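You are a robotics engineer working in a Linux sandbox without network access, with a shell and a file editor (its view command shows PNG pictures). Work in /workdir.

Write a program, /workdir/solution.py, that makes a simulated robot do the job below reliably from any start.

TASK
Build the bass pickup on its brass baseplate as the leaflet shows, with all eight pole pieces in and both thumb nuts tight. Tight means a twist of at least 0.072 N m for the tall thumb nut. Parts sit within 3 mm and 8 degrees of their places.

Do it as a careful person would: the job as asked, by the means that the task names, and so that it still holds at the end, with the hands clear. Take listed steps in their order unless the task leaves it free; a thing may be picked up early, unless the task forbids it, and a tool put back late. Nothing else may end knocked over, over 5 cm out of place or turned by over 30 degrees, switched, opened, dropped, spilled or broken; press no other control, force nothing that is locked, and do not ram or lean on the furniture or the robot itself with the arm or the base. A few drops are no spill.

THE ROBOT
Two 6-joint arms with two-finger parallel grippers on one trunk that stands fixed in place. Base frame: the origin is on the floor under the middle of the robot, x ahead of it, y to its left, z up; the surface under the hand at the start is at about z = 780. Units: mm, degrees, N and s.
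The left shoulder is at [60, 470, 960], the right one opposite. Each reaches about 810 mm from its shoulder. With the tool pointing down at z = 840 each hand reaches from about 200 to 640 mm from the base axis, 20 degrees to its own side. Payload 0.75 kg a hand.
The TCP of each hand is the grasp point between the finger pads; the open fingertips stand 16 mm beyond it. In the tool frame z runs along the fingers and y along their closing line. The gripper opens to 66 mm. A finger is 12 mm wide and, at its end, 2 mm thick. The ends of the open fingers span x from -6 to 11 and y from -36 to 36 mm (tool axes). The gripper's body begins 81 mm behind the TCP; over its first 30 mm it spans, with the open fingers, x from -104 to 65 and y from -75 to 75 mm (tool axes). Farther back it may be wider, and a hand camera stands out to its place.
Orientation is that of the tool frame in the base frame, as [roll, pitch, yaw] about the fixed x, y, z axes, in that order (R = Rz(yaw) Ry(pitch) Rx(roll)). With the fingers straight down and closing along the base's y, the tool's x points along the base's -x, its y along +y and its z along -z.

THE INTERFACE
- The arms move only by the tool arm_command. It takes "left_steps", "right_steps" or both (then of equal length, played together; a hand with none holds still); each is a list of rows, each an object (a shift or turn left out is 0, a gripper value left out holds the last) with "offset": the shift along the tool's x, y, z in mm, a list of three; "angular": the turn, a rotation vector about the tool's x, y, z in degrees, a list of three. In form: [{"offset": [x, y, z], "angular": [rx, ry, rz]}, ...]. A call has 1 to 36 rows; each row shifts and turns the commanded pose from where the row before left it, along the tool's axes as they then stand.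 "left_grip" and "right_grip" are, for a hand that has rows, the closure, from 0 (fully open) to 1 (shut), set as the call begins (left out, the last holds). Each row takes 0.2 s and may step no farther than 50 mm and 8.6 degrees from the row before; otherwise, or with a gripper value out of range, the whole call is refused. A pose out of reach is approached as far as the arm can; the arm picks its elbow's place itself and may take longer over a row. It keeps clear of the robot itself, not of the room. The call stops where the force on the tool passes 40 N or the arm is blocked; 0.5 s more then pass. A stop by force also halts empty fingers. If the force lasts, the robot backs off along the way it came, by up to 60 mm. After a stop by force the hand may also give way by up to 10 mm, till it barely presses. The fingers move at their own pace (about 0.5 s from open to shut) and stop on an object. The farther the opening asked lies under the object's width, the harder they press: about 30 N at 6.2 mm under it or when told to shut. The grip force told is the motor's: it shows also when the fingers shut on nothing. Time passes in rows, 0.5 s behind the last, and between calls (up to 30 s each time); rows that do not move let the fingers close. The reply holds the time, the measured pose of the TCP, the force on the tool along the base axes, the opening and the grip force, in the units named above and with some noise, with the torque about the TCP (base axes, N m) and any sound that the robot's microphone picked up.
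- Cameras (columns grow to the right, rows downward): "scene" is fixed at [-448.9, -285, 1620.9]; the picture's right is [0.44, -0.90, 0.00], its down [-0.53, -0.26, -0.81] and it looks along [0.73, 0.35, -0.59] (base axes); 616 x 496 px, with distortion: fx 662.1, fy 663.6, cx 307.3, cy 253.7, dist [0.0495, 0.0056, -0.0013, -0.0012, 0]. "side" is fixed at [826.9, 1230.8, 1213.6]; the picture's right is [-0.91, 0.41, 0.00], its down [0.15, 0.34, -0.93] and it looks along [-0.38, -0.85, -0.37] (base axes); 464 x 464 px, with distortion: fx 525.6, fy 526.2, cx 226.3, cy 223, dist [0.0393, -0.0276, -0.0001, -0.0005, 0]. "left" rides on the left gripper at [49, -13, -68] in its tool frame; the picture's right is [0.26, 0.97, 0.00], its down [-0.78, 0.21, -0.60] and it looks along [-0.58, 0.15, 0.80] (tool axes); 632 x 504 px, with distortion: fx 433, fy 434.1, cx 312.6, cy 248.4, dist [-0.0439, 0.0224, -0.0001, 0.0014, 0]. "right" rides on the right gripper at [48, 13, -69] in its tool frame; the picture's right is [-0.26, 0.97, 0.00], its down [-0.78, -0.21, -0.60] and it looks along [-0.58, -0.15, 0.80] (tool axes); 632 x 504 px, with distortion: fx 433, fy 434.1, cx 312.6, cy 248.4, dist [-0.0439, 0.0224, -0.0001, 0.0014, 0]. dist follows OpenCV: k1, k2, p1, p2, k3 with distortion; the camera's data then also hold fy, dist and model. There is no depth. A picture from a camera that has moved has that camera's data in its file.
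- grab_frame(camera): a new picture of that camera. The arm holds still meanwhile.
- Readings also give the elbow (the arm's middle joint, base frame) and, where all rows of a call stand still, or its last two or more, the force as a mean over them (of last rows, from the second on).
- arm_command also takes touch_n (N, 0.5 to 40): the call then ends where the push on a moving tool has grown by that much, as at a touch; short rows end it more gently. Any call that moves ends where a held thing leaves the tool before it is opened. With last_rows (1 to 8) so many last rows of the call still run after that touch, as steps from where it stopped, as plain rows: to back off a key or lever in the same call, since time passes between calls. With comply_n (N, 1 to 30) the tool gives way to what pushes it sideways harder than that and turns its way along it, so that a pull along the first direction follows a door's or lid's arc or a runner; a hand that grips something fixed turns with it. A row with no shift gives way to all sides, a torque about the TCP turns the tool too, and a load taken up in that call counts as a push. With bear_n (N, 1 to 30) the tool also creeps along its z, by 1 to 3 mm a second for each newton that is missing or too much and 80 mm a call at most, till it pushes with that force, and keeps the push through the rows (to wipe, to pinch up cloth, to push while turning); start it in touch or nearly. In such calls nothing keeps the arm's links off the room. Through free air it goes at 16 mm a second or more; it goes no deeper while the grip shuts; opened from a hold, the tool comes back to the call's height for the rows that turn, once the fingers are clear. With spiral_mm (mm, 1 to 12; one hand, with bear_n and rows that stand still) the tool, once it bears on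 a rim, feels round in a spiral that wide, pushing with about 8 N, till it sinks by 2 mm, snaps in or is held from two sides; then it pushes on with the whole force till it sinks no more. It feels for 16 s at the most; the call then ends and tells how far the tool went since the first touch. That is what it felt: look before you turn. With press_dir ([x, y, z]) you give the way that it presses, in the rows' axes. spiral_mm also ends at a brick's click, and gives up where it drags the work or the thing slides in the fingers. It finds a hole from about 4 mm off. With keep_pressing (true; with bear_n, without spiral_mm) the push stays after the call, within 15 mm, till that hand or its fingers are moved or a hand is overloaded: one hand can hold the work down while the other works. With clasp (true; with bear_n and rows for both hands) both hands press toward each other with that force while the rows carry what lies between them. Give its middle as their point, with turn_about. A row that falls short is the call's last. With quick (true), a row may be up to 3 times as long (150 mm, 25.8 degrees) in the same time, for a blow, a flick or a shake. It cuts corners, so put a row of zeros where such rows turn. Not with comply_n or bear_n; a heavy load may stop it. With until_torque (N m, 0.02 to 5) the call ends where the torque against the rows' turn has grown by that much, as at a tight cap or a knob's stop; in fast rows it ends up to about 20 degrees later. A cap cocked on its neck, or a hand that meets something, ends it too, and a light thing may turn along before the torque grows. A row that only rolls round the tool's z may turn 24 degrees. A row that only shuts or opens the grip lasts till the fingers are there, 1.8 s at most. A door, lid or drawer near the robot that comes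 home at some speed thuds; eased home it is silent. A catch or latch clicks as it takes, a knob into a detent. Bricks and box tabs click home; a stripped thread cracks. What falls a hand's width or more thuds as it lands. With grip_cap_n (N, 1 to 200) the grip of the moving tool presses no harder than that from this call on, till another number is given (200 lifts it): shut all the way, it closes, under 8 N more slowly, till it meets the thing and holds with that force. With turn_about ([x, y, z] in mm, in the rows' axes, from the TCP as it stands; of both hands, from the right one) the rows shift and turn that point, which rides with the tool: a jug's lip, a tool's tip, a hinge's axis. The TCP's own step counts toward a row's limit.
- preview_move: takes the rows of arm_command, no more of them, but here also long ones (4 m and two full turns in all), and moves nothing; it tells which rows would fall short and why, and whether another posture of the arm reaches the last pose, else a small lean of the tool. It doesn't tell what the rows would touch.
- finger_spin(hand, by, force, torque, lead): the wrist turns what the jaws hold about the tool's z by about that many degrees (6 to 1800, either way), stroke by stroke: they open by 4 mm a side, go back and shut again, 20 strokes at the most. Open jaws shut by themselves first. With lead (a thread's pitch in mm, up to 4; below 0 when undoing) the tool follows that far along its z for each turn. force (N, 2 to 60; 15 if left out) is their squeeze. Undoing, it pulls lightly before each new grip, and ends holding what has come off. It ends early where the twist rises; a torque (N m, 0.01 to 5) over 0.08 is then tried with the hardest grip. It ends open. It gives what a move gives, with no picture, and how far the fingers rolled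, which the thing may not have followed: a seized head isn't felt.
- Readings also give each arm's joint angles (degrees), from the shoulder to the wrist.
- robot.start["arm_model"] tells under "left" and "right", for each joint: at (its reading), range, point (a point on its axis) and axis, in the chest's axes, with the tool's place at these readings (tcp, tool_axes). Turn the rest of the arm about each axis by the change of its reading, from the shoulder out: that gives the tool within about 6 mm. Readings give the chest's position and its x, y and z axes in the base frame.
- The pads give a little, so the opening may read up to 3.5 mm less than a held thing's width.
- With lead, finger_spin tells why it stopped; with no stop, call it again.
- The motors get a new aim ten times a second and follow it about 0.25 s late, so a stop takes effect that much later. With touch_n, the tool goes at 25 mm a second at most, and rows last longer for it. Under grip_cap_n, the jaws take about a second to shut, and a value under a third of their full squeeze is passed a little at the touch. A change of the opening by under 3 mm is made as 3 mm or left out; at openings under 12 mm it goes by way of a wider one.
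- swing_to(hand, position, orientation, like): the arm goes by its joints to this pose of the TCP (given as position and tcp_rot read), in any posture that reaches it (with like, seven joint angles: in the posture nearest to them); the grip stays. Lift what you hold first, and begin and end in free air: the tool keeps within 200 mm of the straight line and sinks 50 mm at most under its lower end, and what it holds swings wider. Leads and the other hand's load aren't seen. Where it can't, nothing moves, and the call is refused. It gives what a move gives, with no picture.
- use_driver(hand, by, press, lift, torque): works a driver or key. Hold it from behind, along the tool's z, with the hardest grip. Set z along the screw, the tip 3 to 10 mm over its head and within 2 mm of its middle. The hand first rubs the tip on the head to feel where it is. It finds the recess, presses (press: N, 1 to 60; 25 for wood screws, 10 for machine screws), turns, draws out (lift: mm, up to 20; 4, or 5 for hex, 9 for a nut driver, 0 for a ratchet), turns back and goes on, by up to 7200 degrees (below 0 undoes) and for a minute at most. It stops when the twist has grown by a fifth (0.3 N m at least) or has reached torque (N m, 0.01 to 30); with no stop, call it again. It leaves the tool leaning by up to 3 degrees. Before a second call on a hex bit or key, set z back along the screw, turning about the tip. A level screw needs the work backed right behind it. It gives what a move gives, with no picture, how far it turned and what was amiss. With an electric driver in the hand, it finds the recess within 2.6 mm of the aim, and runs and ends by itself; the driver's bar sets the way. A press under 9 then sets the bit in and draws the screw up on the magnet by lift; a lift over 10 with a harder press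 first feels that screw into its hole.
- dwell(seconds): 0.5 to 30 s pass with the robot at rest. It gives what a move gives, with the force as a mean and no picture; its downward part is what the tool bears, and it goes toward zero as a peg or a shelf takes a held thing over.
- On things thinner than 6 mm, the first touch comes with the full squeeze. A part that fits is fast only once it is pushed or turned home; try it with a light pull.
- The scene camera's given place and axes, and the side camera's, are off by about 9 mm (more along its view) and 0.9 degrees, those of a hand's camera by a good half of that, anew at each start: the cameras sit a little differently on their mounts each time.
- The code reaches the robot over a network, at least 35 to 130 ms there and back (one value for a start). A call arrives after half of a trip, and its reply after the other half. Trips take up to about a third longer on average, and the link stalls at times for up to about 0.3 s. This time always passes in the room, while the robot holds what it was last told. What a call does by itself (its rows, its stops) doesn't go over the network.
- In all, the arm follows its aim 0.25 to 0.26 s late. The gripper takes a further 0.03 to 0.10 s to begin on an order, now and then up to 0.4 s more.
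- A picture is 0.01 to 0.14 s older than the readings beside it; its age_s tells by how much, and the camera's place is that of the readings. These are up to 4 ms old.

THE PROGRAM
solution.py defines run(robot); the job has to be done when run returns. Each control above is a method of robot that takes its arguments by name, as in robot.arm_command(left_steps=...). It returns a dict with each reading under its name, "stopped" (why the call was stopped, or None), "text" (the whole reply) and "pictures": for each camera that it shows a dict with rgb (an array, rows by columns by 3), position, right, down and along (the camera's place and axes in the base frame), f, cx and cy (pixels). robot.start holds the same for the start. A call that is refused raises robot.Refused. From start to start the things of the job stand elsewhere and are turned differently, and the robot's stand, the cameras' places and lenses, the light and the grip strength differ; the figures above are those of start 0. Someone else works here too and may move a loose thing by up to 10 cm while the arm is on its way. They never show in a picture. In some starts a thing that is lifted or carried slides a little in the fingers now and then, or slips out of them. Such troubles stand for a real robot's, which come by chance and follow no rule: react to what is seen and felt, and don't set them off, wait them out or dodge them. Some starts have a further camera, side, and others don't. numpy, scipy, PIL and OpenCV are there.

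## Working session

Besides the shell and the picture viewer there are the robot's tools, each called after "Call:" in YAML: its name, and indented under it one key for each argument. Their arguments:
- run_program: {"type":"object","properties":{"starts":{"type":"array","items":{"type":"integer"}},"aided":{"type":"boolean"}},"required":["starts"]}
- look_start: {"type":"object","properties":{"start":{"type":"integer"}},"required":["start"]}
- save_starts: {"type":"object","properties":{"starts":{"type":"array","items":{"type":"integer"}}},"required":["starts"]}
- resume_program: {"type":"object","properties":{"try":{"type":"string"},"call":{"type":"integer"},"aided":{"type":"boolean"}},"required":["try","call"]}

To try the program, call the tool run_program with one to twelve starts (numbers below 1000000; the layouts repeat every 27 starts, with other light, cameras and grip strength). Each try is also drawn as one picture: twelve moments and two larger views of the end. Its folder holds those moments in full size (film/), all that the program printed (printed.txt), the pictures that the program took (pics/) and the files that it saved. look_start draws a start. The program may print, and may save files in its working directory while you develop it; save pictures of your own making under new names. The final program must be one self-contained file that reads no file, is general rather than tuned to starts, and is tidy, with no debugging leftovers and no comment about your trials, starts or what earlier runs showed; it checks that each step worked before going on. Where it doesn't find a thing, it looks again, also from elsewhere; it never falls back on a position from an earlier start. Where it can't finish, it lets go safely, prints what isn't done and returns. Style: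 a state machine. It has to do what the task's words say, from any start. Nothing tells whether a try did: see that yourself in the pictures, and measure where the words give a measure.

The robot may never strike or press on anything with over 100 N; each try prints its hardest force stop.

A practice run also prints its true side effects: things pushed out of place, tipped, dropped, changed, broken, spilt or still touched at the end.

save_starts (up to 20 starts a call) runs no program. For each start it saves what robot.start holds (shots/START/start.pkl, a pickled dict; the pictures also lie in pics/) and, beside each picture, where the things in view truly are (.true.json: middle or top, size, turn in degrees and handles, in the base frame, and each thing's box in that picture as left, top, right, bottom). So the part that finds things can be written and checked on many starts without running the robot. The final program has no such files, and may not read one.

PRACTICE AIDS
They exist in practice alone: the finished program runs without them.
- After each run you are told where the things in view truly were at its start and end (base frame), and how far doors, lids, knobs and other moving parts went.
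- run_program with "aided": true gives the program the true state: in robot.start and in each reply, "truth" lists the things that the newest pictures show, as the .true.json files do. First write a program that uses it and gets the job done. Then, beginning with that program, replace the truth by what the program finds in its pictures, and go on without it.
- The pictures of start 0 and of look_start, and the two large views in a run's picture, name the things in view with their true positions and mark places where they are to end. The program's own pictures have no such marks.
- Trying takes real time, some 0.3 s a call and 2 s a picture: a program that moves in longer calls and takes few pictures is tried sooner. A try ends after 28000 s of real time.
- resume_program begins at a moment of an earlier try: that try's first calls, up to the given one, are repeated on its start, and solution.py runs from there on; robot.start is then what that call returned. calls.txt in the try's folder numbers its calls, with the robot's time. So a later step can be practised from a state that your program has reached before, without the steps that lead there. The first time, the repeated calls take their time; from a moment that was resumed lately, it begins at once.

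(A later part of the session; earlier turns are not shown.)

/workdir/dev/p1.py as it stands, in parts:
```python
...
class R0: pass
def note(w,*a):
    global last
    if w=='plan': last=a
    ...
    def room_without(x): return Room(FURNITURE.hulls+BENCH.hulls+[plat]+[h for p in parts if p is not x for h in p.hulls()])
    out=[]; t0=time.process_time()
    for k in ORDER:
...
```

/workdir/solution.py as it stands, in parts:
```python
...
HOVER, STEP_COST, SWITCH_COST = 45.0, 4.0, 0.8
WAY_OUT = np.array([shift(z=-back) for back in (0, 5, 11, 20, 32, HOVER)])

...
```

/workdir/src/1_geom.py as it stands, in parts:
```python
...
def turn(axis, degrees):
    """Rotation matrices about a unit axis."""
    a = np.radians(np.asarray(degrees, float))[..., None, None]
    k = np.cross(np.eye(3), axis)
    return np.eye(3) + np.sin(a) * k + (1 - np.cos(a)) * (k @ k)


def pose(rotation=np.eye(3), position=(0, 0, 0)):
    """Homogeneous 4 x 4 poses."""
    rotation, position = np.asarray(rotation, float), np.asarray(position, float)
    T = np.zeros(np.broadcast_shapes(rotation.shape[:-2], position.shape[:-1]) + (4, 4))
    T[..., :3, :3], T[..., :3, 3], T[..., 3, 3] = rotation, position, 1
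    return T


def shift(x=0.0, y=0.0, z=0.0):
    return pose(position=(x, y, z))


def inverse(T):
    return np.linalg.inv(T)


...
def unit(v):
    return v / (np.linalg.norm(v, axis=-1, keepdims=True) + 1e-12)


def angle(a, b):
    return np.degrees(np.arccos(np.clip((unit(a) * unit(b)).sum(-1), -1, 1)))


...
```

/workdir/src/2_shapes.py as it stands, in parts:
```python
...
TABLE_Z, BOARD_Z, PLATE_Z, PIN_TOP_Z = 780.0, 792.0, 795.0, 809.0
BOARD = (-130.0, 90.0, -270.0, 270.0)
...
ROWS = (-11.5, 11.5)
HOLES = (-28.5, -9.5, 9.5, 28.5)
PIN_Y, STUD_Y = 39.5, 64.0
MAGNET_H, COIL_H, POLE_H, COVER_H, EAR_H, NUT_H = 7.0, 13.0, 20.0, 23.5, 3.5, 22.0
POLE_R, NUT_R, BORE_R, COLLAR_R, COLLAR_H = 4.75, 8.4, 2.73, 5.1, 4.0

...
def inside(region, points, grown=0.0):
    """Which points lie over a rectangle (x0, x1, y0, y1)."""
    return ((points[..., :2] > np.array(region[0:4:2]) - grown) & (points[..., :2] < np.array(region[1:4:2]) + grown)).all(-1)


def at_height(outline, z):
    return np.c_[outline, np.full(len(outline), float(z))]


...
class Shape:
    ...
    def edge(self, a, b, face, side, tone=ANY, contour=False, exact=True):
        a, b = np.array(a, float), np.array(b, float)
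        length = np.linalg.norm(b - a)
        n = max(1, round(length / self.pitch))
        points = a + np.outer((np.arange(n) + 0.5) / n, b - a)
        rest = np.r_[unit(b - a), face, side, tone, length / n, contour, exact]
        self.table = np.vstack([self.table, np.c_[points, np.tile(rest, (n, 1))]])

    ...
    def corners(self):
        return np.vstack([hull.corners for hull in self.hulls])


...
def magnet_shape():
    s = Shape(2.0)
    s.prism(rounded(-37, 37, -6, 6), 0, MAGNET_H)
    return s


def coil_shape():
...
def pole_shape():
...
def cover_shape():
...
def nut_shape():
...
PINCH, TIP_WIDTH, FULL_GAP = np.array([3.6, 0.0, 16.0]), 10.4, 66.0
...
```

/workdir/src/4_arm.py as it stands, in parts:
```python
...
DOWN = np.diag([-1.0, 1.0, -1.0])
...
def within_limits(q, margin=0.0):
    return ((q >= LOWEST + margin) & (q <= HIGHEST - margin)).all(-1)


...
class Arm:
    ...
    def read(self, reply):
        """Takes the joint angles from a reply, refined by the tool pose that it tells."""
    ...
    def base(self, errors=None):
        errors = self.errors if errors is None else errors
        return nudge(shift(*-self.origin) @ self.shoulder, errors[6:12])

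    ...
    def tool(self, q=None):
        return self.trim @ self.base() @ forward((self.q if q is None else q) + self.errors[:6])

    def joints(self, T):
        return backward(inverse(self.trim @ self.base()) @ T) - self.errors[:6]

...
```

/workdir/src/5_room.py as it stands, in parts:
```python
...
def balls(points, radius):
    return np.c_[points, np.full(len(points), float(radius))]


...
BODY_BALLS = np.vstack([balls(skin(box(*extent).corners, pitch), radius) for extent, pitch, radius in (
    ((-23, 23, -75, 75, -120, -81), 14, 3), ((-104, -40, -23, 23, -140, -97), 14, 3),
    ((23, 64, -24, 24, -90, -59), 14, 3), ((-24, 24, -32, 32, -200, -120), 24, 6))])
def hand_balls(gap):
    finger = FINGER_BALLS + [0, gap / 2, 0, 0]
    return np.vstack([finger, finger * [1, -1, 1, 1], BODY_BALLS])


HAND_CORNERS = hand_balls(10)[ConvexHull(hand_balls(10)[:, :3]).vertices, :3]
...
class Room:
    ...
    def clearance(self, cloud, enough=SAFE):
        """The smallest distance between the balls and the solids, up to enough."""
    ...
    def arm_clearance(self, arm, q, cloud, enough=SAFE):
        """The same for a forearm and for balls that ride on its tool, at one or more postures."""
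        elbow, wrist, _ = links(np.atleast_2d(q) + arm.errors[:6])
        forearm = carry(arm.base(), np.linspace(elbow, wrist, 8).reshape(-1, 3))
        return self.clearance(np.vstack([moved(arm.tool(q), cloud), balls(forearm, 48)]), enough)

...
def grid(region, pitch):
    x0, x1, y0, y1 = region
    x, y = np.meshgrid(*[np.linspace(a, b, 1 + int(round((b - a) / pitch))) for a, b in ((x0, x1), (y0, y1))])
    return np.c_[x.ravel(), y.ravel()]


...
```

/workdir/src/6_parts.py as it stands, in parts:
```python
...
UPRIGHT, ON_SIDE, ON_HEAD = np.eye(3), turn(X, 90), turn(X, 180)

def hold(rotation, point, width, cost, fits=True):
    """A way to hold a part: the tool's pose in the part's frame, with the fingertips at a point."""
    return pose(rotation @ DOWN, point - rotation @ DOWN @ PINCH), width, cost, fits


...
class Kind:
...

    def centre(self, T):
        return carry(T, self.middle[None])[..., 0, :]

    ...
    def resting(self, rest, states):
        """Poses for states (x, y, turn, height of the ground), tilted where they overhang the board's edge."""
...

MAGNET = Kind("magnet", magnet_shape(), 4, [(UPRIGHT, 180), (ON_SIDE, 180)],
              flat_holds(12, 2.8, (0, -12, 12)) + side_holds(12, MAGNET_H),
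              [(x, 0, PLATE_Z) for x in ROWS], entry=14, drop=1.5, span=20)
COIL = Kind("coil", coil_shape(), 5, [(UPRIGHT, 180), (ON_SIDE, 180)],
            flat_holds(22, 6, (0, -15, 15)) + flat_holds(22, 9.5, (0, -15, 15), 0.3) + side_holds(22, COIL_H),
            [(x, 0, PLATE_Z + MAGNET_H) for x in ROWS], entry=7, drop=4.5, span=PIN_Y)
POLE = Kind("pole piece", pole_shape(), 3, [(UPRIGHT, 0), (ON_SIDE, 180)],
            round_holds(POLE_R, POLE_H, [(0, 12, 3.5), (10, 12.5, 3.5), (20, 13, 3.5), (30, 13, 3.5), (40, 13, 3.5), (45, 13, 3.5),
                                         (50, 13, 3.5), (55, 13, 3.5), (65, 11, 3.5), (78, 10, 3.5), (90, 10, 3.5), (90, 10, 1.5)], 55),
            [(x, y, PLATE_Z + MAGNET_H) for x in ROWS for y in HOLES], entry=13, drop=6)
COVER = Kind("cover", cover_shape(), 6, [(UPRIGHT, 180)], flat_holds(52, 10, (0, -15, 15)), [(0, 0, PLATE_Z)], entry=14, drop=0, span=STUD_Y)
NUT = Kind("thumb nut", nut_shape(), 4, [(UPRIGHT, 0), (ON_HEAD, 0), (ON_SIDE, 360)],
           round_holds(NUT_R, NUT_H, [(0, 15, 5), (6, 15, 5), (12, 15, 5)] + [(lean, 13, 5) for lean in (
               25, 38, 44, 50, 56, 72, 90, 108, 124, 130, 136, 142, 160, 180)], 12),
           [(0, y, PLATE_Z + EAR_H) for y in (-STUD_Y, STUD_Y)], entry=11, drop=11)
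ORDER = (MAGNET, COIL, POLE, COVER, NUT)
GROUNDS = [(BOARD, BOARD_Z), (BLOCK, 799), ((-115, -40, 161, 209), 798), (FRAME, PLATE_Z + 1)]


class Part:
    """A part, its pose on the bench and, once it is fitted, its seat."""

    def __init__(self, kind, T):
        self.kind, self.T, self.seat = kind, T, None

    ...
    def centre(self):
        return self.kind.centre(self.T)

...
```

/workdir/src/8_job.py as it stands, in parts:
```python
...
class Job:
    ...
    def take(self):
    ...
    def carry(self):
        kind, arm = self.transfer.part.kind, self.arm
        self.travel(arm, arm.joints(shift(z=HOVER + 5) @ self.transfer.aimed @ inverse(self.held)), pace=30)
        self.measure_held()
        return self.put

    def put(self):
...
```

View /workdir/v/a.png

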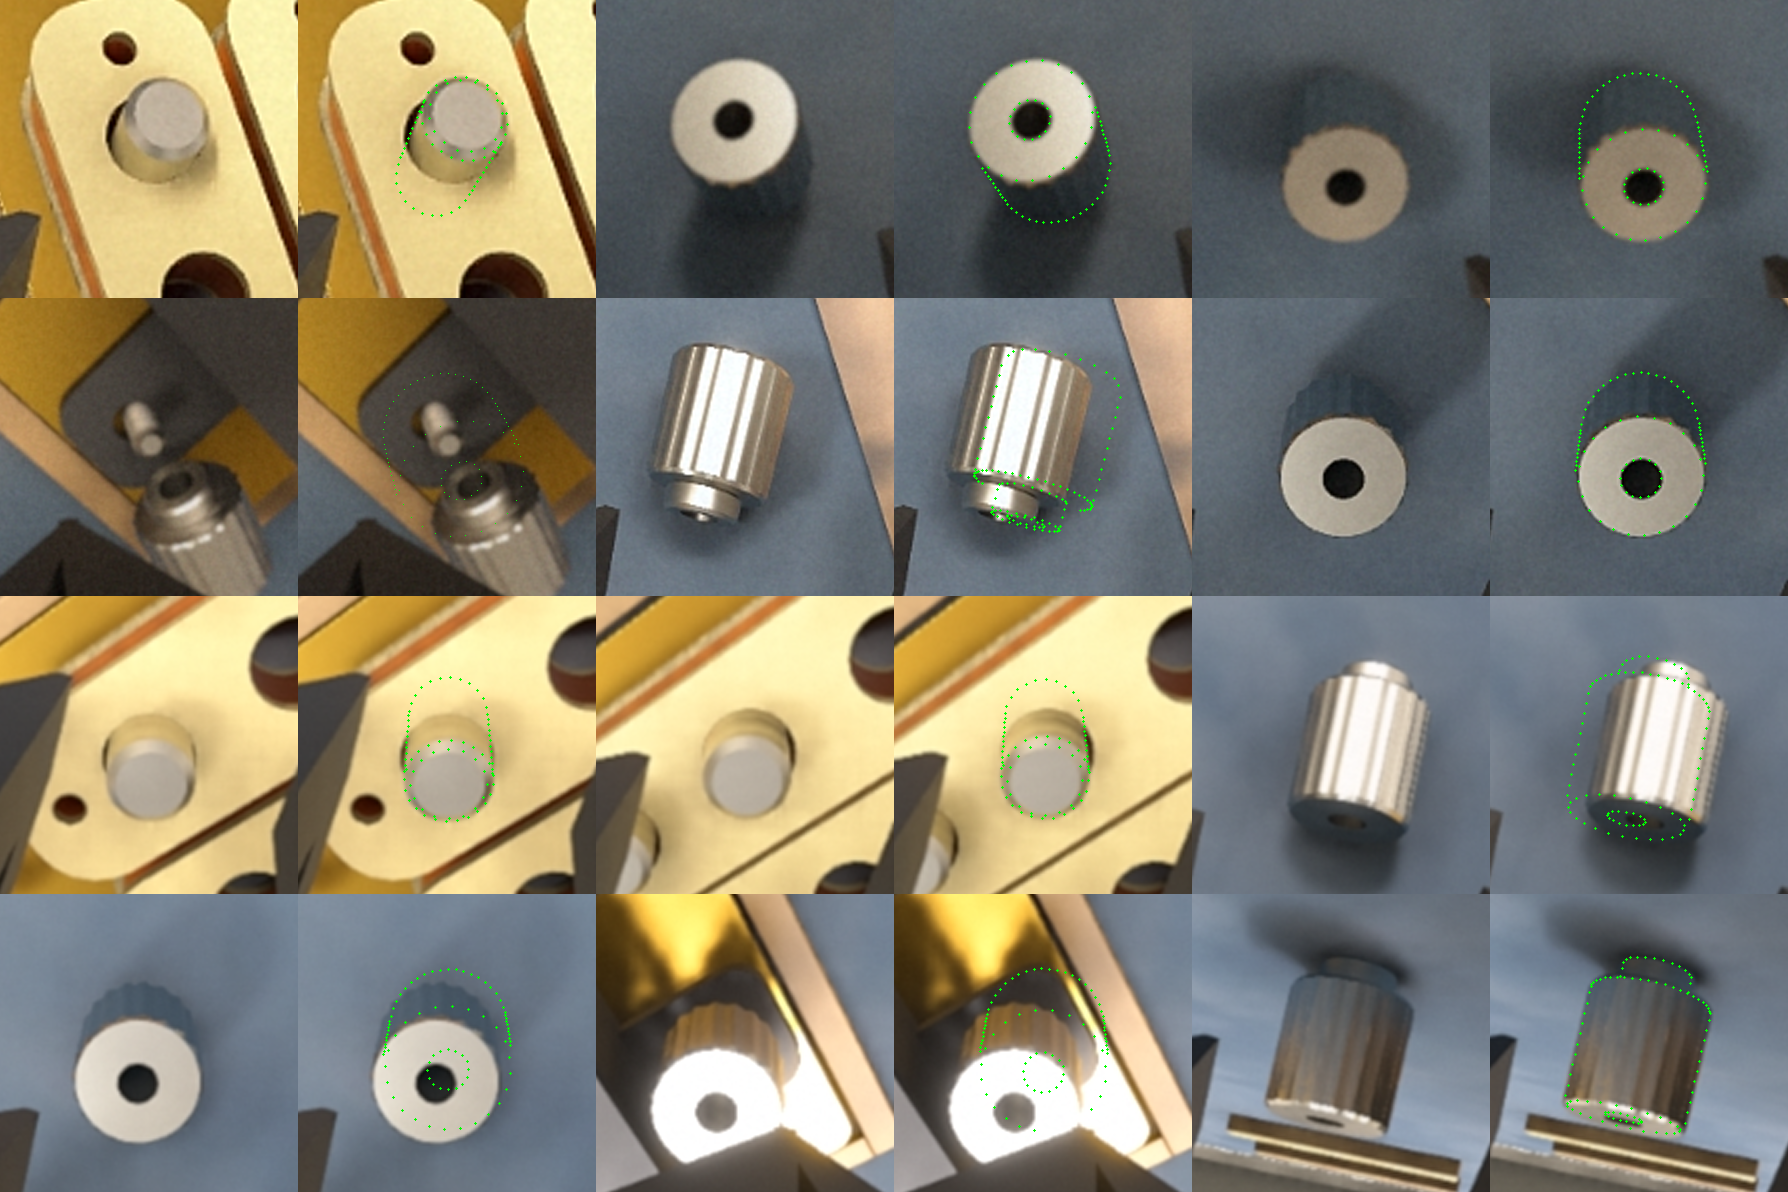

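```bash
cd /workdir; cp -r src /workdir/dev/src_ctx4; python - <<'E'
import re
s=open('src/6_parts.py').read()
a=s.index('def hold('); b=s.index('    def centre(self, T):')
s=s[:a]+'''def hold(rotation, point, width, cost, fits=False):
    """A way to hold a part: the tool's pose in the part's frame, with the fingertips at a point."""
    return pose(rotation @ DOWN, point - rotation @ DOWN @ PINCH), width, cost, fits


class Holds:
    """A table of holds. Those that fit are firm and exact enough to put the part in its seat."""

    def __init__(self, holds):
        self.poses, self.widths, self.costs, self.fits = map(np.array, zip(*holds))


def flat_holds(width, lowest, offsets, cost=0.0, leans=(0, 8, 16, 24, 32)):
    """Holds across two flat faces, the fingers reaching down to a height, upright or leaning along the faces."""
    return [hold(turn(Y, lean), np.array([offset, 0, lowest + TIP_WIDTH / 2 * abs(np.sin(np.radians(lean)))]), width,
                 cost + (lean / 30) ** 2 + abs(offset) / 25, True)
            for lean in sorted({*leans, *np.negative(leans)}) for offset in offsets]


def skew_holds(width, height, offsets, rest=UPRIGHT):
    """Holds across a flat part with the hand tipped sideways, so that one finger catches only its upper edge."""
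    middle, holds = Z * height / 2, []
    width, height = np.abs(rest @ [0, width, height])[1:]
    for tip in range(-32, 33, 8):
        sin, cos, depth = np.sin(np.radians(abs(tip))), np.cos(np.radians(tip)), 3.5 + 2 * (tip == 0)
        low = max(height - (width * sin + depth) / cos, 0) - height / 2
        near, far = width / 2 * cos + height / 2 * sin, -width / 2 * cos + low * sin
        point = turn(X, tip) @ [0, np.sign(tip) * (near + far) / 2, height / 2 * cos - width / 2 * sin - depth]
        holds += [hold(rest.T @ turn(X, tip) @ turn(Y, lean), middle + rest.T @ (point + offset * X), near - far,
                       (tip / 16) ** 2 + (lean / 30) ** 2 + abs(offset) / 25) for lean in range(-48, 49, 12) for offset in offsets]
    return holds


def hole_holds():
    """Holds along a coil: one finger on its end, a corner of the other in the pole hole just past its middle."""
    holds = []
    for lean in (-40, -32, 32, 40):
        R = turn(Z, 90) @ turn(Y, lean)
        holds += [hold(R, np.array([x, 0, COIL_H - 3.3]) - np.sign(lean) * TIP_WIDTH / 2 * R[:, 0], 50.5, 8) for x in (-20.75, 20.75)]
    return holds


def round_holds(radius, grips, steepest):
    """Holds across a turned part at (angle to its axis, height, depth past the axis)."""
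    return [hold(turn(Y, sign * lean), np.array([-sign * (past - min(TIP_WIDTH / 2 * abs(np.cos(np.radians(lean))), max(past, 0))), 0, z]),
                 2 * radius, 0.6 * min(lean / 50, 1) + 0.4 * max(3 - past, 0), lean <= steepest)
            for lean, z, past in grips for sign in ((1, -1) if lean % 180 else (1,))]


def end_holds(height, pasts, asides):
    """Holds of a turned part by its two ends."""
    return [hold(ON_SIDE @ turn(Z, flip), np.array([aside, past, height / 2]), height, 1.5 + 0.4 * (3 - past) + 0.2 * abs(aside))
            for flip in (0, 180) for past in pasts for aside in asides]


class Kind:
    """A sort of part. Its frame has its origin in the middle of its underside when it is fitted.

    rests are the ways it can lie, each with the span of turns about the vertical that differ.
    Makeshift holds serve only to bring it out of a tight spot. It first meets the work at entry
    above its seat, may be let go at up to drop above it, and is surely guided from below guided.
    """

    def __init__(self, name, shape, pitch, rests, holds, makeshifts, seats, entry, drop, guided, span=0.0):
        self.name, self.shape, self.pitch, self.rests = name, shape, pitch, rests
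        self.holds, self.makeshifts = Holds(holds), Holds(makeshifts)
        self.seats, self.entry, self.drop, self.guided = [pose(turn(Z, 90), seat) for seat in seats], entry, drop, guided
        self.keys = np.outer([-span, span], X)
        self.middle = Z * shape.corners[:, 2].max() / 2
        self.radius = np.linalg.norm(shape.corners - self.middle, axis=1).max()
        self.round = len(shape.patches) > 0
        self.balls = balls(np.unique(shape.table[:, :3] // 3, axis=0) * 3 + 1.5, 1.5)
        spins = turn(Z, np.arange(0, 360, 10 if self.round else 180))
        spins = np.vstack([spins, ON_HEAD @ spins]) if rests[-1][1] == 180 and self.round else spins
        self.symmetries = pose(spins, self.middle - spins @ self.middle)

'''+s[b:]
a=s.index('MAGNET = Kind('); b=s.index('ORDER = ')
s=s[:a]+'''MAGNET = Kind(
    "magnet", magnet_shape(), 4, [(UPRIGHT, 180), (ON_SIDE, 180)], flat_holds(12, 2.8, (0, -12, 12)),
    skew_holds(12, MAGNET_H, (0, -25, 25)) + skew_holds(12, MAGNET_H, (0, -25, 25), ON_SIDE),
    [(x, 0, PLATE_Z) for x in ROWS], entry=8, drop=1.5, guided=3.5, span=20)
COIL = Kind(
    "coil", coil_shape(), 5, [(UPRIGHT, 180), (ON_SIDE, 180)], flat_holds(22, 6, (0, -15, 15)) + flat_holds(22, 9.5, (0, -15, 15), 0.3),
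    skew_holds(22, COIL_H, (0, -18, 18, -33, 33)) + skew_holds(22, COIL_H, (0, -25, 25), ON_SIDE) + hole_holds(),
    [(x, 0, PLATE_Z + MAGNET_H) for x in ROWS], entry=7, drop=4.5, guided=5.5, span=PIN_Y)
POLE = Kind(
    "pole piece", pole_shape(), 3, [(UPRIGHT, 0), (ON_SIDE, 180)],
    round_holds(POLE_R, [(0, 12, 3.5), (10, 12.5, 3.5)] + [(lean, 13, 3.5) for lean in (20, 30, 40, 45, 50, 55)] +
                [(65, 11, 3.5), (78, 10, 3.5), (90, 10, 3.5), (90, 10, 1.5)], 55) + end_holds(POLE_H, [3], [0]),
    round_holds(POLE_R, [(lean, z, 1.5) for lean in range(0, 91, 10) for z in (10, 13, 16)], -1) + end_holds(POLE_H, (2, 0, -1.5), (0, -3, 3)),
    [(x, y, PLATE_Z + MAGNET_H) for x in ROWS for y in HOLES], entry=13, drop=6, guided=9)
COVER = Kind(
    "cover", cover_shape(), 6, [(UPRIGHT, 180)], flat_holds(52, 10, (0, -15, 15)), skew_holds(52, COVER_H, (0, -20, 20, -38, 38)),
    [(0, 0, PLATE_Z)], entry=14, drop=0, guided=2.5, span=STUD_Y)
NUT = Kind(
    "thumb nut", nut_shape(), 4, [(UPRIGHT, 0), (ON_HEAD, 0), (ON_SIDE, 360)],
    round_holds(NUT_R, [(0, 15, 5), (12, 15, 5)] + [(lean, 14, 5) for lean in (25, 38, 44, 50, 56, 72, 90, 108, 124, 130, 136, 142, 160, 180)], 56) +
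    end_holds(NUT_H, [3], [0]),
    round_holds(NUT_R, [(lean, z, 1.5) for lean in range(0, 181, 15) for z in (9, 13, 17)], -1) + end_holds(NUT_H, (2, 0, -1.5), (0, -3, 3)),
    [(0, y, PLATE_Z + EAR_H + THREAD) for y in (-STUD_Y, STUD_Y)], entry=5.7, drop=1.5, guided=2.8)
'''+s[b:]
open('src/6_parts.py','w').write(s)
s=open('src/2_shapes.py').read()
s=s.replace("POLE_R, NUT_R, BORE_R, COLLAR_R, COLLAR_H = 4.75, 8.4, 2.73, 5.1, 4.0","POLE_R, NUT_R, BORE_R, COLLAR_R, COLLAR_H, THREAD = 4.75, 8.4, 2.73, 5.1, 4.0, 4.8")
open('src/2_shapes.py','w').write(s)
E
cat > src/7_plan.py <<'E'


# ---------------------------------------------------------------- planning

HOVER, STEP_COST, SWITCH_COST = 45.0, 4.0, 0.8
WAY_OUT = np.array([shift(z=-back) for back in (0, 5, 11, 20, 32, HOVER)])


def strain(arm, tools):
    """How awkward it is for an arm to work at each of these poses; inf where it cannot."""
    q = arm.joints(np.array([tools, tools @ WAY_OUT[-1], shift(z=HOVER) @ tools]))
    cost = (np.maximum(50 - q[..., 2], 0) / 12) ** 2 + (np.maximum(30 - q[..., 4], 0) / 12) ** 2 + (q[..., 3] / 80) ** 2 + (q[..., 5] / 190) ** 4
    return np.where(within_limits(q, 2).all(0), cost.mean(0) + (angle(tools[:, :3, 2], -Z) / 60) ** 2, np.inf)


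class Grip:
    """A pose of the tool at a part, the opening it comes or goes with, and how far the part has to drop."""

    def __init__(self, tool, width, opening, drop, cost):
        self.tool, self.width, self.opening, self.drop, self.cost = tool, width, opening, drop, cost


def clear_grip(room, arm, tool, width, drops, least):
    """The lowest and widest grip at which the hand keeps clear, or None."""
    def clear(drop, margin):
        q = arm.joints(shift(z=drop) @ tool @ WAY_OUT)
        cloud = hand_balls(min(width + 2 * margin, FULL_GAP))
        return np.isfinite(q).all() and all(room.arm_clearance(arm, some, cloud, least) >= least for some in (q[:1], q[1:]))

    if not clear(drops[-1], 2.4):
        return None
    drop = next(drop for drop in drops if clear(drop, 2.4))
    margin, cost = next(((use, cost) for test, use, cost in ((8, 6, 0), (5, 3.5, 0.4)) if clear(drop, test)), (2, 1))
    body = room.arm_clearance(arm, arm.joints(shift(z=drop) @ tool), BODY_BALLS, 8)
    return Grip(tool, width, min(width + 2 * margin, FULL_GAP), drop, cost + 0.2 * drop + (8 - body) / 4)


class Site:
    """A pose at which a part is taken or put, and what each hold of each arm costs there.

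    The costs are lower bounds until a hold has been checked against the room.
    """

    def __init__(self, kind, holds, T, room, arms, part=None, seat=None, drop=0.0, least=0.2, cost=0.0):
        self.holds, self.T, self.room, self.arms, self.part, self.seat, self.least = holds, T, room, arms, part, seat, least
        self.drops = np.linspace(0, drop, 1 + int(drop / 0.7))
        self.tools = T @ kind.symmetries @ holds.poses[:, None]
        lowest = (self.tools[..., 2, :3] @ HAND_CORNERS.T).min(-1) + self.tools[..., 2, 3]
        possible = (lowest > carry(T, kind.shape.corners)[:, 2].min() - 12) & (holds.fits | (seat is None))[:, None]
        self.strains = np.full((len(arms), *possible.shape), np.inf)
        for strains, arm in zip(self.strains, arms):
            strains[possible] = strain(arm, self.tools[possible]) + cost
        if part is not None:
            self.strains += 2 * min(part.failures, 3) * np.random.default_rng(part.failures).random(self.strains.shape[:2] + (1,))
        self.costs, self.grips = self.strains.min(2), {}

    def check(self, a, h):
        strains, best, cost = self.strains[a, h], None, np.inf
        for s in np.argsort(strains):
            if strains[s] + 0.3 >= cost:
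                break
            grip = clear_grip(self.room, self.arms[a], self.tools[h, s], self.holds.widths[h], self.drops, self.least)
            if grip and strains[s] + grip.cost < cost:
                best, cost = grip, strains[s] + grip.cost
        self.grips[a, h], self.costs[a, h] = best, cost


def cheapest(sites):
    """The site, arm and hold that cost least, or None."""
    while sites:
        site = min(sites, key=lambda s: (s.costs + s.holds.costs).min())
        step = np.unravel_index((site.costs + site.holds.costs).argmin(), site.costs.shape)
        if np.isinf(site.costs[step]):
            break
        if step in site.grips:
            return site, *step
        site.check(*step)
    return None


def staging_poses(kind, room, rests, count, rng):
    """Free places on the board where a part can be put down to be taken anew."""
    poses = []
    spots = grid((BOARD[0] + 20, BOARD[1] - 20, BOARD[2] + 20, BOARD[3] - 20), 5)
    for x, y in rng.permutation(spots):
        T = kind.resting(rests[len(poses) % len(rests)], np.array([[x, y, rng.uniform(0, 360), BOARD_Z]]))[0]
        footprint = carry(T, kind.balls[:, :3])[:, :2]
        if inside(BOARD, footprint, -8 if kind.round else 6).all() and not any(inside(g, footprint, 10).any() for g, _ in GROUNDS[1:]) \
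                and room.clearance(balls(at_height(footprint, BOARD_Z + 12), 0), 11.9) >= 11.9:
            poses.append(T)
        if len(poses) == count:
            break
    return poses


class Transfer:
    """One arm takes a part with a hold and, if that is planned, puts it at a target pose."""

    def __init__(self, start, a, h, end=None, cost=np.inf):
        self.part, self.arm, self.take, self.fits = start.part, start.arms[a], start.grips[a, h], start.holds.fits[h]
        self.target, self.seat, self.cost = end and end.T, end and end.seat, cost
        self.put = None


def first_transfer(sources, stages, goals, active):
    """The first step of the cheapest chain of transfers from a source by way of stages to a goal, or None."""
    sites, ends = sources + stages + goals, len(sources) + len(stages)
    extra = sources[0].holds.costs + STEP_COST + SWITCH_COST * np.array([[arm is not active] for arm in sources[0].arms])
    costs = np.array([(site.costs + extra / 2).ravel() for site in sites])
    edges = (costs[:, None] + costs).min(2)
    for _ in range(3000):
        to_go = np.r_[np.full(ends, np.inf), np.zeros(len(goals))]
        for _ in range(3):
            to_go[len(sources):ends] = (edges[len(sources):ends] + to_go).min(1, initial=np.inf)
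        totals = (edges[:len(sources)] + to_go).min(1)
        if np.isinf(totals.min()):
            return None
        chain, steps = [totals.argmin()], []
        while chain[-1] < ends:
            chain.append((edges[chain[-1]] + to_go).argmin())
            steps.append(np.unravel_index((costs[chain[-2]] + costs[chain[-1]]).argmin(), extra.shape))
        unchecked = [(k, step) for i, step in enumerate(steps) for k in chain[i:i + 2] if step not in sites[k].grips]
        if not unchecked:
            note("plan", len(steps), round(totals.min(), 1))  #dev
            return Transfer(sites[chain[0]], *steps[0], sites[chain[1]], totals.min())
        k, step = min(unchecked, key=lambda u: len(sources) <= u[0] < ends)
        sites[k].check(*step)
        costs[k] = (sites[k].costs + extra / 2).ravel()
        edges[k] = edges[:, k] = (costs[k] + costs).min(1)
    return None


def free_seats(kind, parts):
    return [k for k in range(len(kind.seats)) if not any(part.kind is kind and part.seat == k for part in parts)]


def plan_take(kind, parts, room_without, arms, active, rng):
    """The next transfer that brings a loose part of this kind nearer to a free seat, or None."""
    def sources(holds):
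        return [Site(kind, holds, part.T, room_without(part), arms, part) for part in parts if part.kind is kind and part.seat is None]

    room, starts = room_without(None), sources(kind.holds)
    goals = [Site(kind, kind.holds, kind.seats[k], room, arms, seat=k, drop=kind.drop) for k in free_seats(kind, parts)]
    transfer = first_transfer(starts, [], goals, active)
    if (transfer is None or transfer.cost > 3 * STEP_COST) and cheapest(starts):
        rests = [UPRIGHT, ON_SIDE, ON_SIDE, ON_SIDE] if kind.round else [UPRIGHT]
        stages = [Site(kind, kind.holds, T, room, arms) for T in staging_poses(kind, room, rests, 100, rng)]
        transfer = first_transfer(starts, stages, goals, active)
    if transfer is None:
        makeshift = cheapest(sources(kind.makeshifts))
        transfer = makeshift and Transfer(*makeshift)
    return transfer


def plan_put(transfer, held, parts, room, rng):
    """Settles how a part is put down, now that it is known how it sits in the fingers. Tells whether it can be."""
    kind, holds = transfer.part.kind, Holds([(inverse(held), transfer.take.width, 0, transfer.fits)])

    def site(T, seat=None, drop=2.0, cost=0.0):
        return Site(kind, holds, T, room, [transfer.arm], seat=seat, drop=drop, least=-0.6, cost=cost)

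    if transfer.seat is not None:
        best = cheapest([site(kind.seats[k], k, kind.drop, 2.0 * (k != transfer.seat)) for k in free_seats(kind, parts)])
    else:
        best = transfer.target is not None and cheapest([site(transfer.target)])
    if not best:
        rolls = (0, 90, 90) if kind.round else (0,) if kind is COVER else (0, -25, 25, -48, 48)
        places = staging_poses(kind, room, turn(X, rolls), 100, rng)
        best = cheapest([site(T, drop=5.0, cost=4 * (1 - np.abs(T[2, :3]).max()) + np.hypot(T[0, 3] + 40, T[1, 3] / 3) / 30) for T in places])
    if best:
        transfer.target, transfer.seat, transfer.put = best[0].T, best[0].seat, best[0].grips[best[1:]]
    return bool(best)


def plan_strokes(seat, room, arms, active):
    """An arm, and the poses at which its strokes round a nut begin and end; None if no arm can get at it."""
    point, options = np.r_[seat[:2, 3], PINCH_Z], []
    rolls = turn(Z, np.arange(-60, 61, 6))
    for arm in arms:
        across = unit(np.cross(point - arm.base()[:3, 3], Z))
        for lean in range(0, 19, 3):
            R = turn(across, lean) @ turn(Z, -90 * np.sign(point[1])) @ DOWN @ rolls
            tools = pose(R, point - R @ AXLE)
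            q, costs = arm.joints(tools), strain(arm, tools)
            free = [np.isfinite(cost) and room.arm_clearance(arm, at, hand_balls(NUT_OPEN), 1) >= 1 for at, cost in zip(q, costs)]
            for a, b in np.flatnonzero(np.diff(np.r_[0, free, 0])).reshape(-1, 2):
                if b - a > 5:
                    cost = costs[a:b].mean() + (lean / 6) ** 2 + 60 / (b - a) + SWITCH_COST * (arm is not active)
                    options.append((cost, arm, tools[a], tools[b - 1]))
    return min(options, key=lambda option: option[0])[1:] if options else None
E
python - <<'E'
s=open('/workdir/src/7_plan.py').read()
s=s.replace('''WAY_OUT =''','''PINCH_Z, AXLE, NUT_OPEN, NUT_HELD = 815.5, np.array([0.5, 0, PINCH[2]]), 22.0, 13.0
WAY_OUT =''',1)
open('/workdir/src/7_plan.py','w').write(s)
s=open('/workdir/src/6_parts.py').read()
s=s.replace("self.kind, self.T, self.seat = kind, T, None","self.kind, self.T, self.seat, self.failures, self.tight = kind, T, None, 0, False")
open('/workdir/src/6_parts.py','w').write(s)
s=open('/workdir/dev/p1.py').read()
a=s.index("    out=[]; t0")
s=s[:a]+'''    out=[]; t0=time.process_time(); rng=np.random.default_rng(1)
    for k in ORDER:
        n=0
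        while any(p.kind is k and p.seat is None for p in parts) and n<24:
            t=plan_take(k,parts,room_without,arms,active,rng); n+=1
            if t is None: out.append('FAIL:%s%s'%(k.name,[(p.centre.round(),p.T[:3,2].round(1)) for p in parts if p.kind is k and p.seat is None])); break
            mk=t.target is None; h=inverse(t.part.T)@t.take.tool; seat=t.seat
            if not plan_put(t,inverse(h),parts,room_without(t.part),rng): out.append('NOPUT:'+k.name); break
            active=t.arm; t.part.T,t.part.seat=t.target,t.seat
            if not k.round and t.target[2,2]<.99: t.part.T=k.resting(UPRIGHT,np.array([[*k.centre(t.target)[:2],np.degrees(np.arctan2(t.target[1,0],t.target[0,0])),BOARD_Z]]))[0]
            txt='%s%s%s%d/%d'%(k.name[0] if k is not COVER else 'V',t.arm.hand[0].upper(),'*' if mk else '~' if t.seat is None else '',angle(t.take.tool[:3,2],-Z).round(),angle(t.put.tool[:3,2],-Z).round())+('!' if t.take.opening-t.take.width<5 else '')+('?' if seat!=t.seat else '')
            if mk: txt+='(w%.0f tip%.0f at%s)'%(t.take.width,np.degrees(np.arcsin(h[2,1])),carry(h,PINCH[None])[0].round())
            if mk or t.seat is None or k not in(MAGNET,POLE) or '?' in txt: out.append(txt)
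    for p in parts:
        if p.kind is NUT and p.seat is not None:
            st=plan_strokes(p.T,room_without(p),arms,active); out.append('S:'+('%s lean%.0f span%.0f'%(st[0].hand[0],angle(st[1][:3,2],-Z),angle(st[1][:3,0],st[2][:3,0])) if st else 'FAIL'))
    print(s,'%.0fs'%(time.process_time()-t0),*out,flush=True)
'''
open('/workdir/dev/p1.py','w').write(s)
E
export OPENBLAS_NUM_THREADS=1; (timeout 560 python dev/p1.py $(seq 0 2 26) > /tmp/p_a.txt 2>&1 &) ; timeout 560 python dev/p1.py $(seq 1 2 25) > /tmp/p_b.txt 2>&1; sleep 5; cat /tmp/p_a.txt /tmp/p_b.txt | sort -n
```

```text
0 32s cL16/16 cL8/8 pR~0/0 VR*24/24(w52 tip0 at[ 0.  0. 18.]) VL8/8 tL~0/0 tL40/50 tR~34/34! tL41/50 S:l lean0 span84 S:l lean0 span108
1 32s cL0/0 cL*27/22(w16 tip-66 at[-0.  5.  6.]) cL0/0 pR*20/0(w20 tip90 at[ 2. -1. 10.]) VR18/8 tL~0/0 tR46/44 tR~21/21 tR53/38 S:r lean0 span108 S:l lean0 span108
2 21s cL0/0 cL0/0! VR*29/29(w55 tip-16 at[ 0. -0. 13.]) VL24/24 tL35/56 tR~41/50 tL0/0 S:l lean0 span90 S:l lean0 span108
3 24s cL24/24 cL*20/15!(w24 tip16 at[-18.  -0.   6.]) cL32/32 pL*30/20(w20 tip90 at[ 0. -4. 10.]) FAIL:pole piece[(array([101., -53., 785.]), array([ 0.1, -1. ,  0. ]))] VR0/0 tL40/50 tR~30/0 tR52/38 S:r lean0 span108 S:l lean6 span114
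4 28s cL0/0 cL*12/26(w24 tip16 at[-33.  -0.   6.]) cL0/0 VR23/32 tR~0/0 tR46/44 tL~40/0 tL46/44 S:l lean0 span78 S:l lean0 span108
5 26s cL16/16 cL16/16 VL24/24 tL41/50 tR~38/52 tL46/44 S:l lean0 span78 S:l lean0 span108
6 21s cR0/0 cL~16/16 cR0/0 VR*29/24(w52 tip0 at[-38.   0.  18.]) VR0/0 tR34/56 tR34/56 S:r lean0 span108 S:l lean6 span114
7 29s cL8/8! cL*14/14(w23 tip-8 at[-33.   0.   8.]) cL0/0 VR32/32 tL34/56 tL47/44 S:l lean0 span78 S:l lean0 span108
8 20s cL8/8 cL8/8 VR0/0 tR~20/0 tR46/44 FAIL:thumb nut[(array([119., -59., 788.]), array([ 0.6, -0.8,  0. ]))] S:r lean0 span108
9 22s cL24/24 cL~0/0 cR24/24 pR~0/0 pR~0/0 VR24/16 tR~21/18 tR46/44 tL*25/61(w17 tip-0 at[-0.  0.  9.]) tL~0/0 tL52/38 S:r lean0 span108 S:l lean6 span108
10 21s cL0/0 cL8/8 pR*30/30(w10 tip0 at[-0.  0. 16.]) VR~32/32 VL8/8 tR35/56 tL~20/0 tL46/44 S:l lean9 span66 S:l lean0 span108
11 16s cL8/8 cL8/8 VR26/16 tL34/56 tR~0/0 tR46/44 S:r lean3 span108 S:l lean0 span108
12 20s cL8/8 cL8/8! VR24/24 tR35/56 tL47/44 S:r lean3 span108 S:l lean0 span108
13 15s cL8/8 cR16/16 VR10/0 tR35/56 tR~10/0 tR46/44 S:l lean0 span108 S:r lean0 span108
14 26s cL0/0 cL16/16 pR~20/20 FAIL:pole piece[(array([101., -11., 785.]), array([-0., -1.,  0.]))] VL24/24 tL0/0 tL~0/0 tL46/44 S:l lean0 span84 S:l lean0 span108
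15 25s cL0/0 cL16/16 pR*20/30(w20 tip-90 at[ 1.  4. 10.]) pL*30/0!(w20 tip-90 at[-3.  2. 10.]) VL16/16 tL~18/18 tL46/44 tL~21/18 tL40/50 S:l lean0 span84 S:l lean0 span108
16 32s cL0/0 cL24/24 pR~0/10 pL*30/0(w20 tip90 at[ 0. -4. 10.]) pL~0/0 VR16/24 tR47/44 tR~0/0 tR46/44 S:l lean0 span108 S:r lean3 span108
17 27s cL16/16 cL*46/22(w16 tip-66 at[25.  5.  6.]) cL8/8 pR~10/0 pR~10/0! VR25/16 tR~0/0 tR46/44 tL~0/0 tR46/44 S:r lean0 span108 S:l lean0 span108
18 30s cL0/0 cL0/0 pR~20/20 pR*14/31(w10 tip-0 at[ 1.  0. 10.]) pR~0/20 VL24/24 tL34/56 tL~0/0 tL46/44 S:l lean0 span108 S:l lean0 span84
19 29s cL0/0 cL*49/41!(w16 tip-66 at[25.  5.  6.]) cL0/0 pR~0/0 FAIL:pole piece[(array([102., -40., 785.]), array([-0.1,  1. ,  0. ]))] VR8/8 tL46/44 tR~18/18 tR46/44 S:l lean0 span108 S:r lean0 span108
20 30s cL0/0 cL*16/15(w50 tip-0 at[21. -4. 13.]) cL0/0 pL~0/0 pR*20/20(w20 tip90 at[ 1. -4. 10.]) VL24/24 tL~0/0 tL46/44 tL~21/18! tL40/50 S:l lean0 span78 S:l lean0 span108
21 15s cL8/8 cL*16/16(w24 tip16 at[0. 0. 6.]) cL8/8 pR~0/0 VR16/16 tR34/56 tL47/44 S:l lean0 span108 S:r lean3 span108
22 11s cL24/24 cL*20/15!(w24 tip16 at[-18.   0.   6.]) cR24/24 VR16/16 tR41/50 tL40/50 S:r lean0 span108 S:l lean6 span108
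23 14s cL24/24 cL*25/25(w23 tip-8 at[ 0. -0.  8.]) cR24/24 pL*30/10(w20 tip90 at[ 0. -4. 10.]) VR16/16 tL46/44 tR~0/0 tL52/38 S:r lean0 span108 S:l lean6 span108
25 17s cL0/0 cL8/8 pL*30/30(w10 tip0 at[ 0. -0. 16.]) VR24/32 tR~0/0 tR46/44 tL~0/0 tL52/38 S:l lean0 span108 S:l lean3 span66
```

```bash
cd /workdir; python - <<'E'
s=open('src/6_parts.py').read()
a=s.index('def end_holds('); b=s.index('class Kind:')
s=s[:a]+'''def end_holds(height, pasts, asides, spins=(0,)):
    """Holds of a turned part by its two ends."""
    return [hold(turn(Z, spin) @ ON_SIDE @ turn(Z, flip), turn(Z, spin) @ [aside, past, height / 2], height,
                 1.5 + 0.4 * (3 - past) + 0.2 * abs(aside)) for flip in (0, 180) for past in pasts for aside in asides for spin in spins]


def corner_holds(radius, low, high):
    """Holds of a turned part from rim to rim, askew to its axis."""
    rotations = [(turn(X, skew) @ turn(Y, lean), np.radians(abs(skew))) for skew in (-60, -45, -25, 25, 45, 60) for lean in range(0, 360, 15)]
    return [hold(R, Z * (low + high) / 2 - 1.5 * R[:, 2], 2 * radius * np.cos(skew) + (high - low) * np.sin(skew), 5) for R, skew in rotations]


'''+s[b:]
s=s.replace("""+ end_holds(POLE_H, (2, 0, -1.5), (0, -3, 3)),""","""+
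    end_holds(POLE_H, (2, 0, -1.5), (0, -3, 3, -5, 5), (0, 5)) + corner_holds(POLE_R, 0, POLE_H),""")
s=s.replace("""+ end_holds(NUT_H, (2, 0, -1.5), (0, -3, 3)),""","""+
    end_holds(NUT_H, (2, 0, -1.5), (0, -3, 3), (0, 5)) + corner_holds(NUT_R, COLLAR_H, NUT_H),""")
s=s.replace("""(tip / 16) ** 2 + (lean / 30) ** 2 + abs(offset) / 25) for lean in""","""(tip / 16) ** 2 + (lean / 30) ** 2 + abs(offset) / 25 + 3 * (rest is ON_SIDE))
                  for lean in""")
open('src/6_parts.py','w').write(s)
E
export OPENBLAS_NUM_THREADS=1; (timeout 560 python dev/p1.py 3 8 17 24 20 > /tmp/p_a.txt 2>&1 &) ; timeout 560 python dev/p1.py 14 19 26 1 15 > /tmp/p_b.txt 2>&1; sleep 15; cat /tmp/p_a.txt /tmp/p_b.txt | sort -n
```

```text
1 30s cL0/0 cL*27/22(w16 tip-66 at[-0.  5.  6.]) cL0/0 pR*20/0(w20 tip90 at[ 2. -1. 10.]) VR18/8 tL~0/0 tR46/44 tR~21/21 tR53/38 S:r lean0 span108 S:l lean0 span108
3 24s cL24/24 cL*20/15!(w24 tip16 at[-18.  -0.   6.]) cL32/32 pL*30/20(w20 tip90 at[ 0. -4. 10.]) pR*25/5(w20 tip-90 at[ 1.  4. 10.]) VR0/0 tL40/50 tR~30/20 tR53/38 S:r lean0 span108 S:l lean6 span114
8 22s cL8/8 cL8/8 VR0/0 tR~20/0 tR46/44 tR*30/15(w24 tip-60 at[ 1.  1. 13.]) tL34/56 S:r lean0 span108 S:l lean0 span108
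14 32s cL0/0 cL16/16 pR~20/20 pL*25/5(w20 tip-90 at[ 1.  4. 10.]) pL~12/12 VL24/24 tL0/0 tL~0/0 tL46/44 S:l lean0 span84 S:l lean0 span108
15 27s cL0/0 cL16/16 pR*20/30(w20 tip-90 at[ 1.  4. 10.]) pL*30/0(w20 tip-90 at[-1.  5. 10.]) VL16/16 tL~18/18 tL46/44 tL~21/18 tL40/50 S:l lean0 span84 S:l lean0 span108
17 27s cL16/16 cL*17/7(w26 tip32 at[33. -2.  3.]) cL8/8 pR~10/0 pR~10/0! VR25/16 tR~0/0 tR46/44 tL~0/0 tR46/44 S:r lean0 span108 S:l lean0 span108
19 36s cL0/0 cL*18/7(w26 tip32 at[33. -2.  3.]) cL0/0 pR~0/0 pR*25/5(w20 tip90 at[ 1. -4. 10.]) pR~0/0 VR8/8 tL46/44 tR~18/21 tR46/44 S:l lean0 span108 S:r lean0 span108
20 32s cL0/0 cL*16/15(w50 tip-0 at[21. -4. 13.]) cL0/0 pL~0/0 pR*20/20(w20 tip90 at[ 1. -4. 10.]) VL24/24 tL~0/0 tL46/44 tL~21/18! tL40/50 S:l lean0 span78 S:l lean0 span108
24 20s cL24/24 cL*32/7(w50 tip0 at[-21.   4.  12.]) cR16/16 pL~10/0 VR0/0 tR34/56 tR41/50 S:r lean0 span108 S:l lean6 span114
26 19s cL0/0 cL*32/7(w50 tip0 at[-21.  -4.  12.]) cL0/0 VR~18/24 VL0/0 tR41/50 tL41/50 S:l lean0 span108 S:l lean3 span72
```

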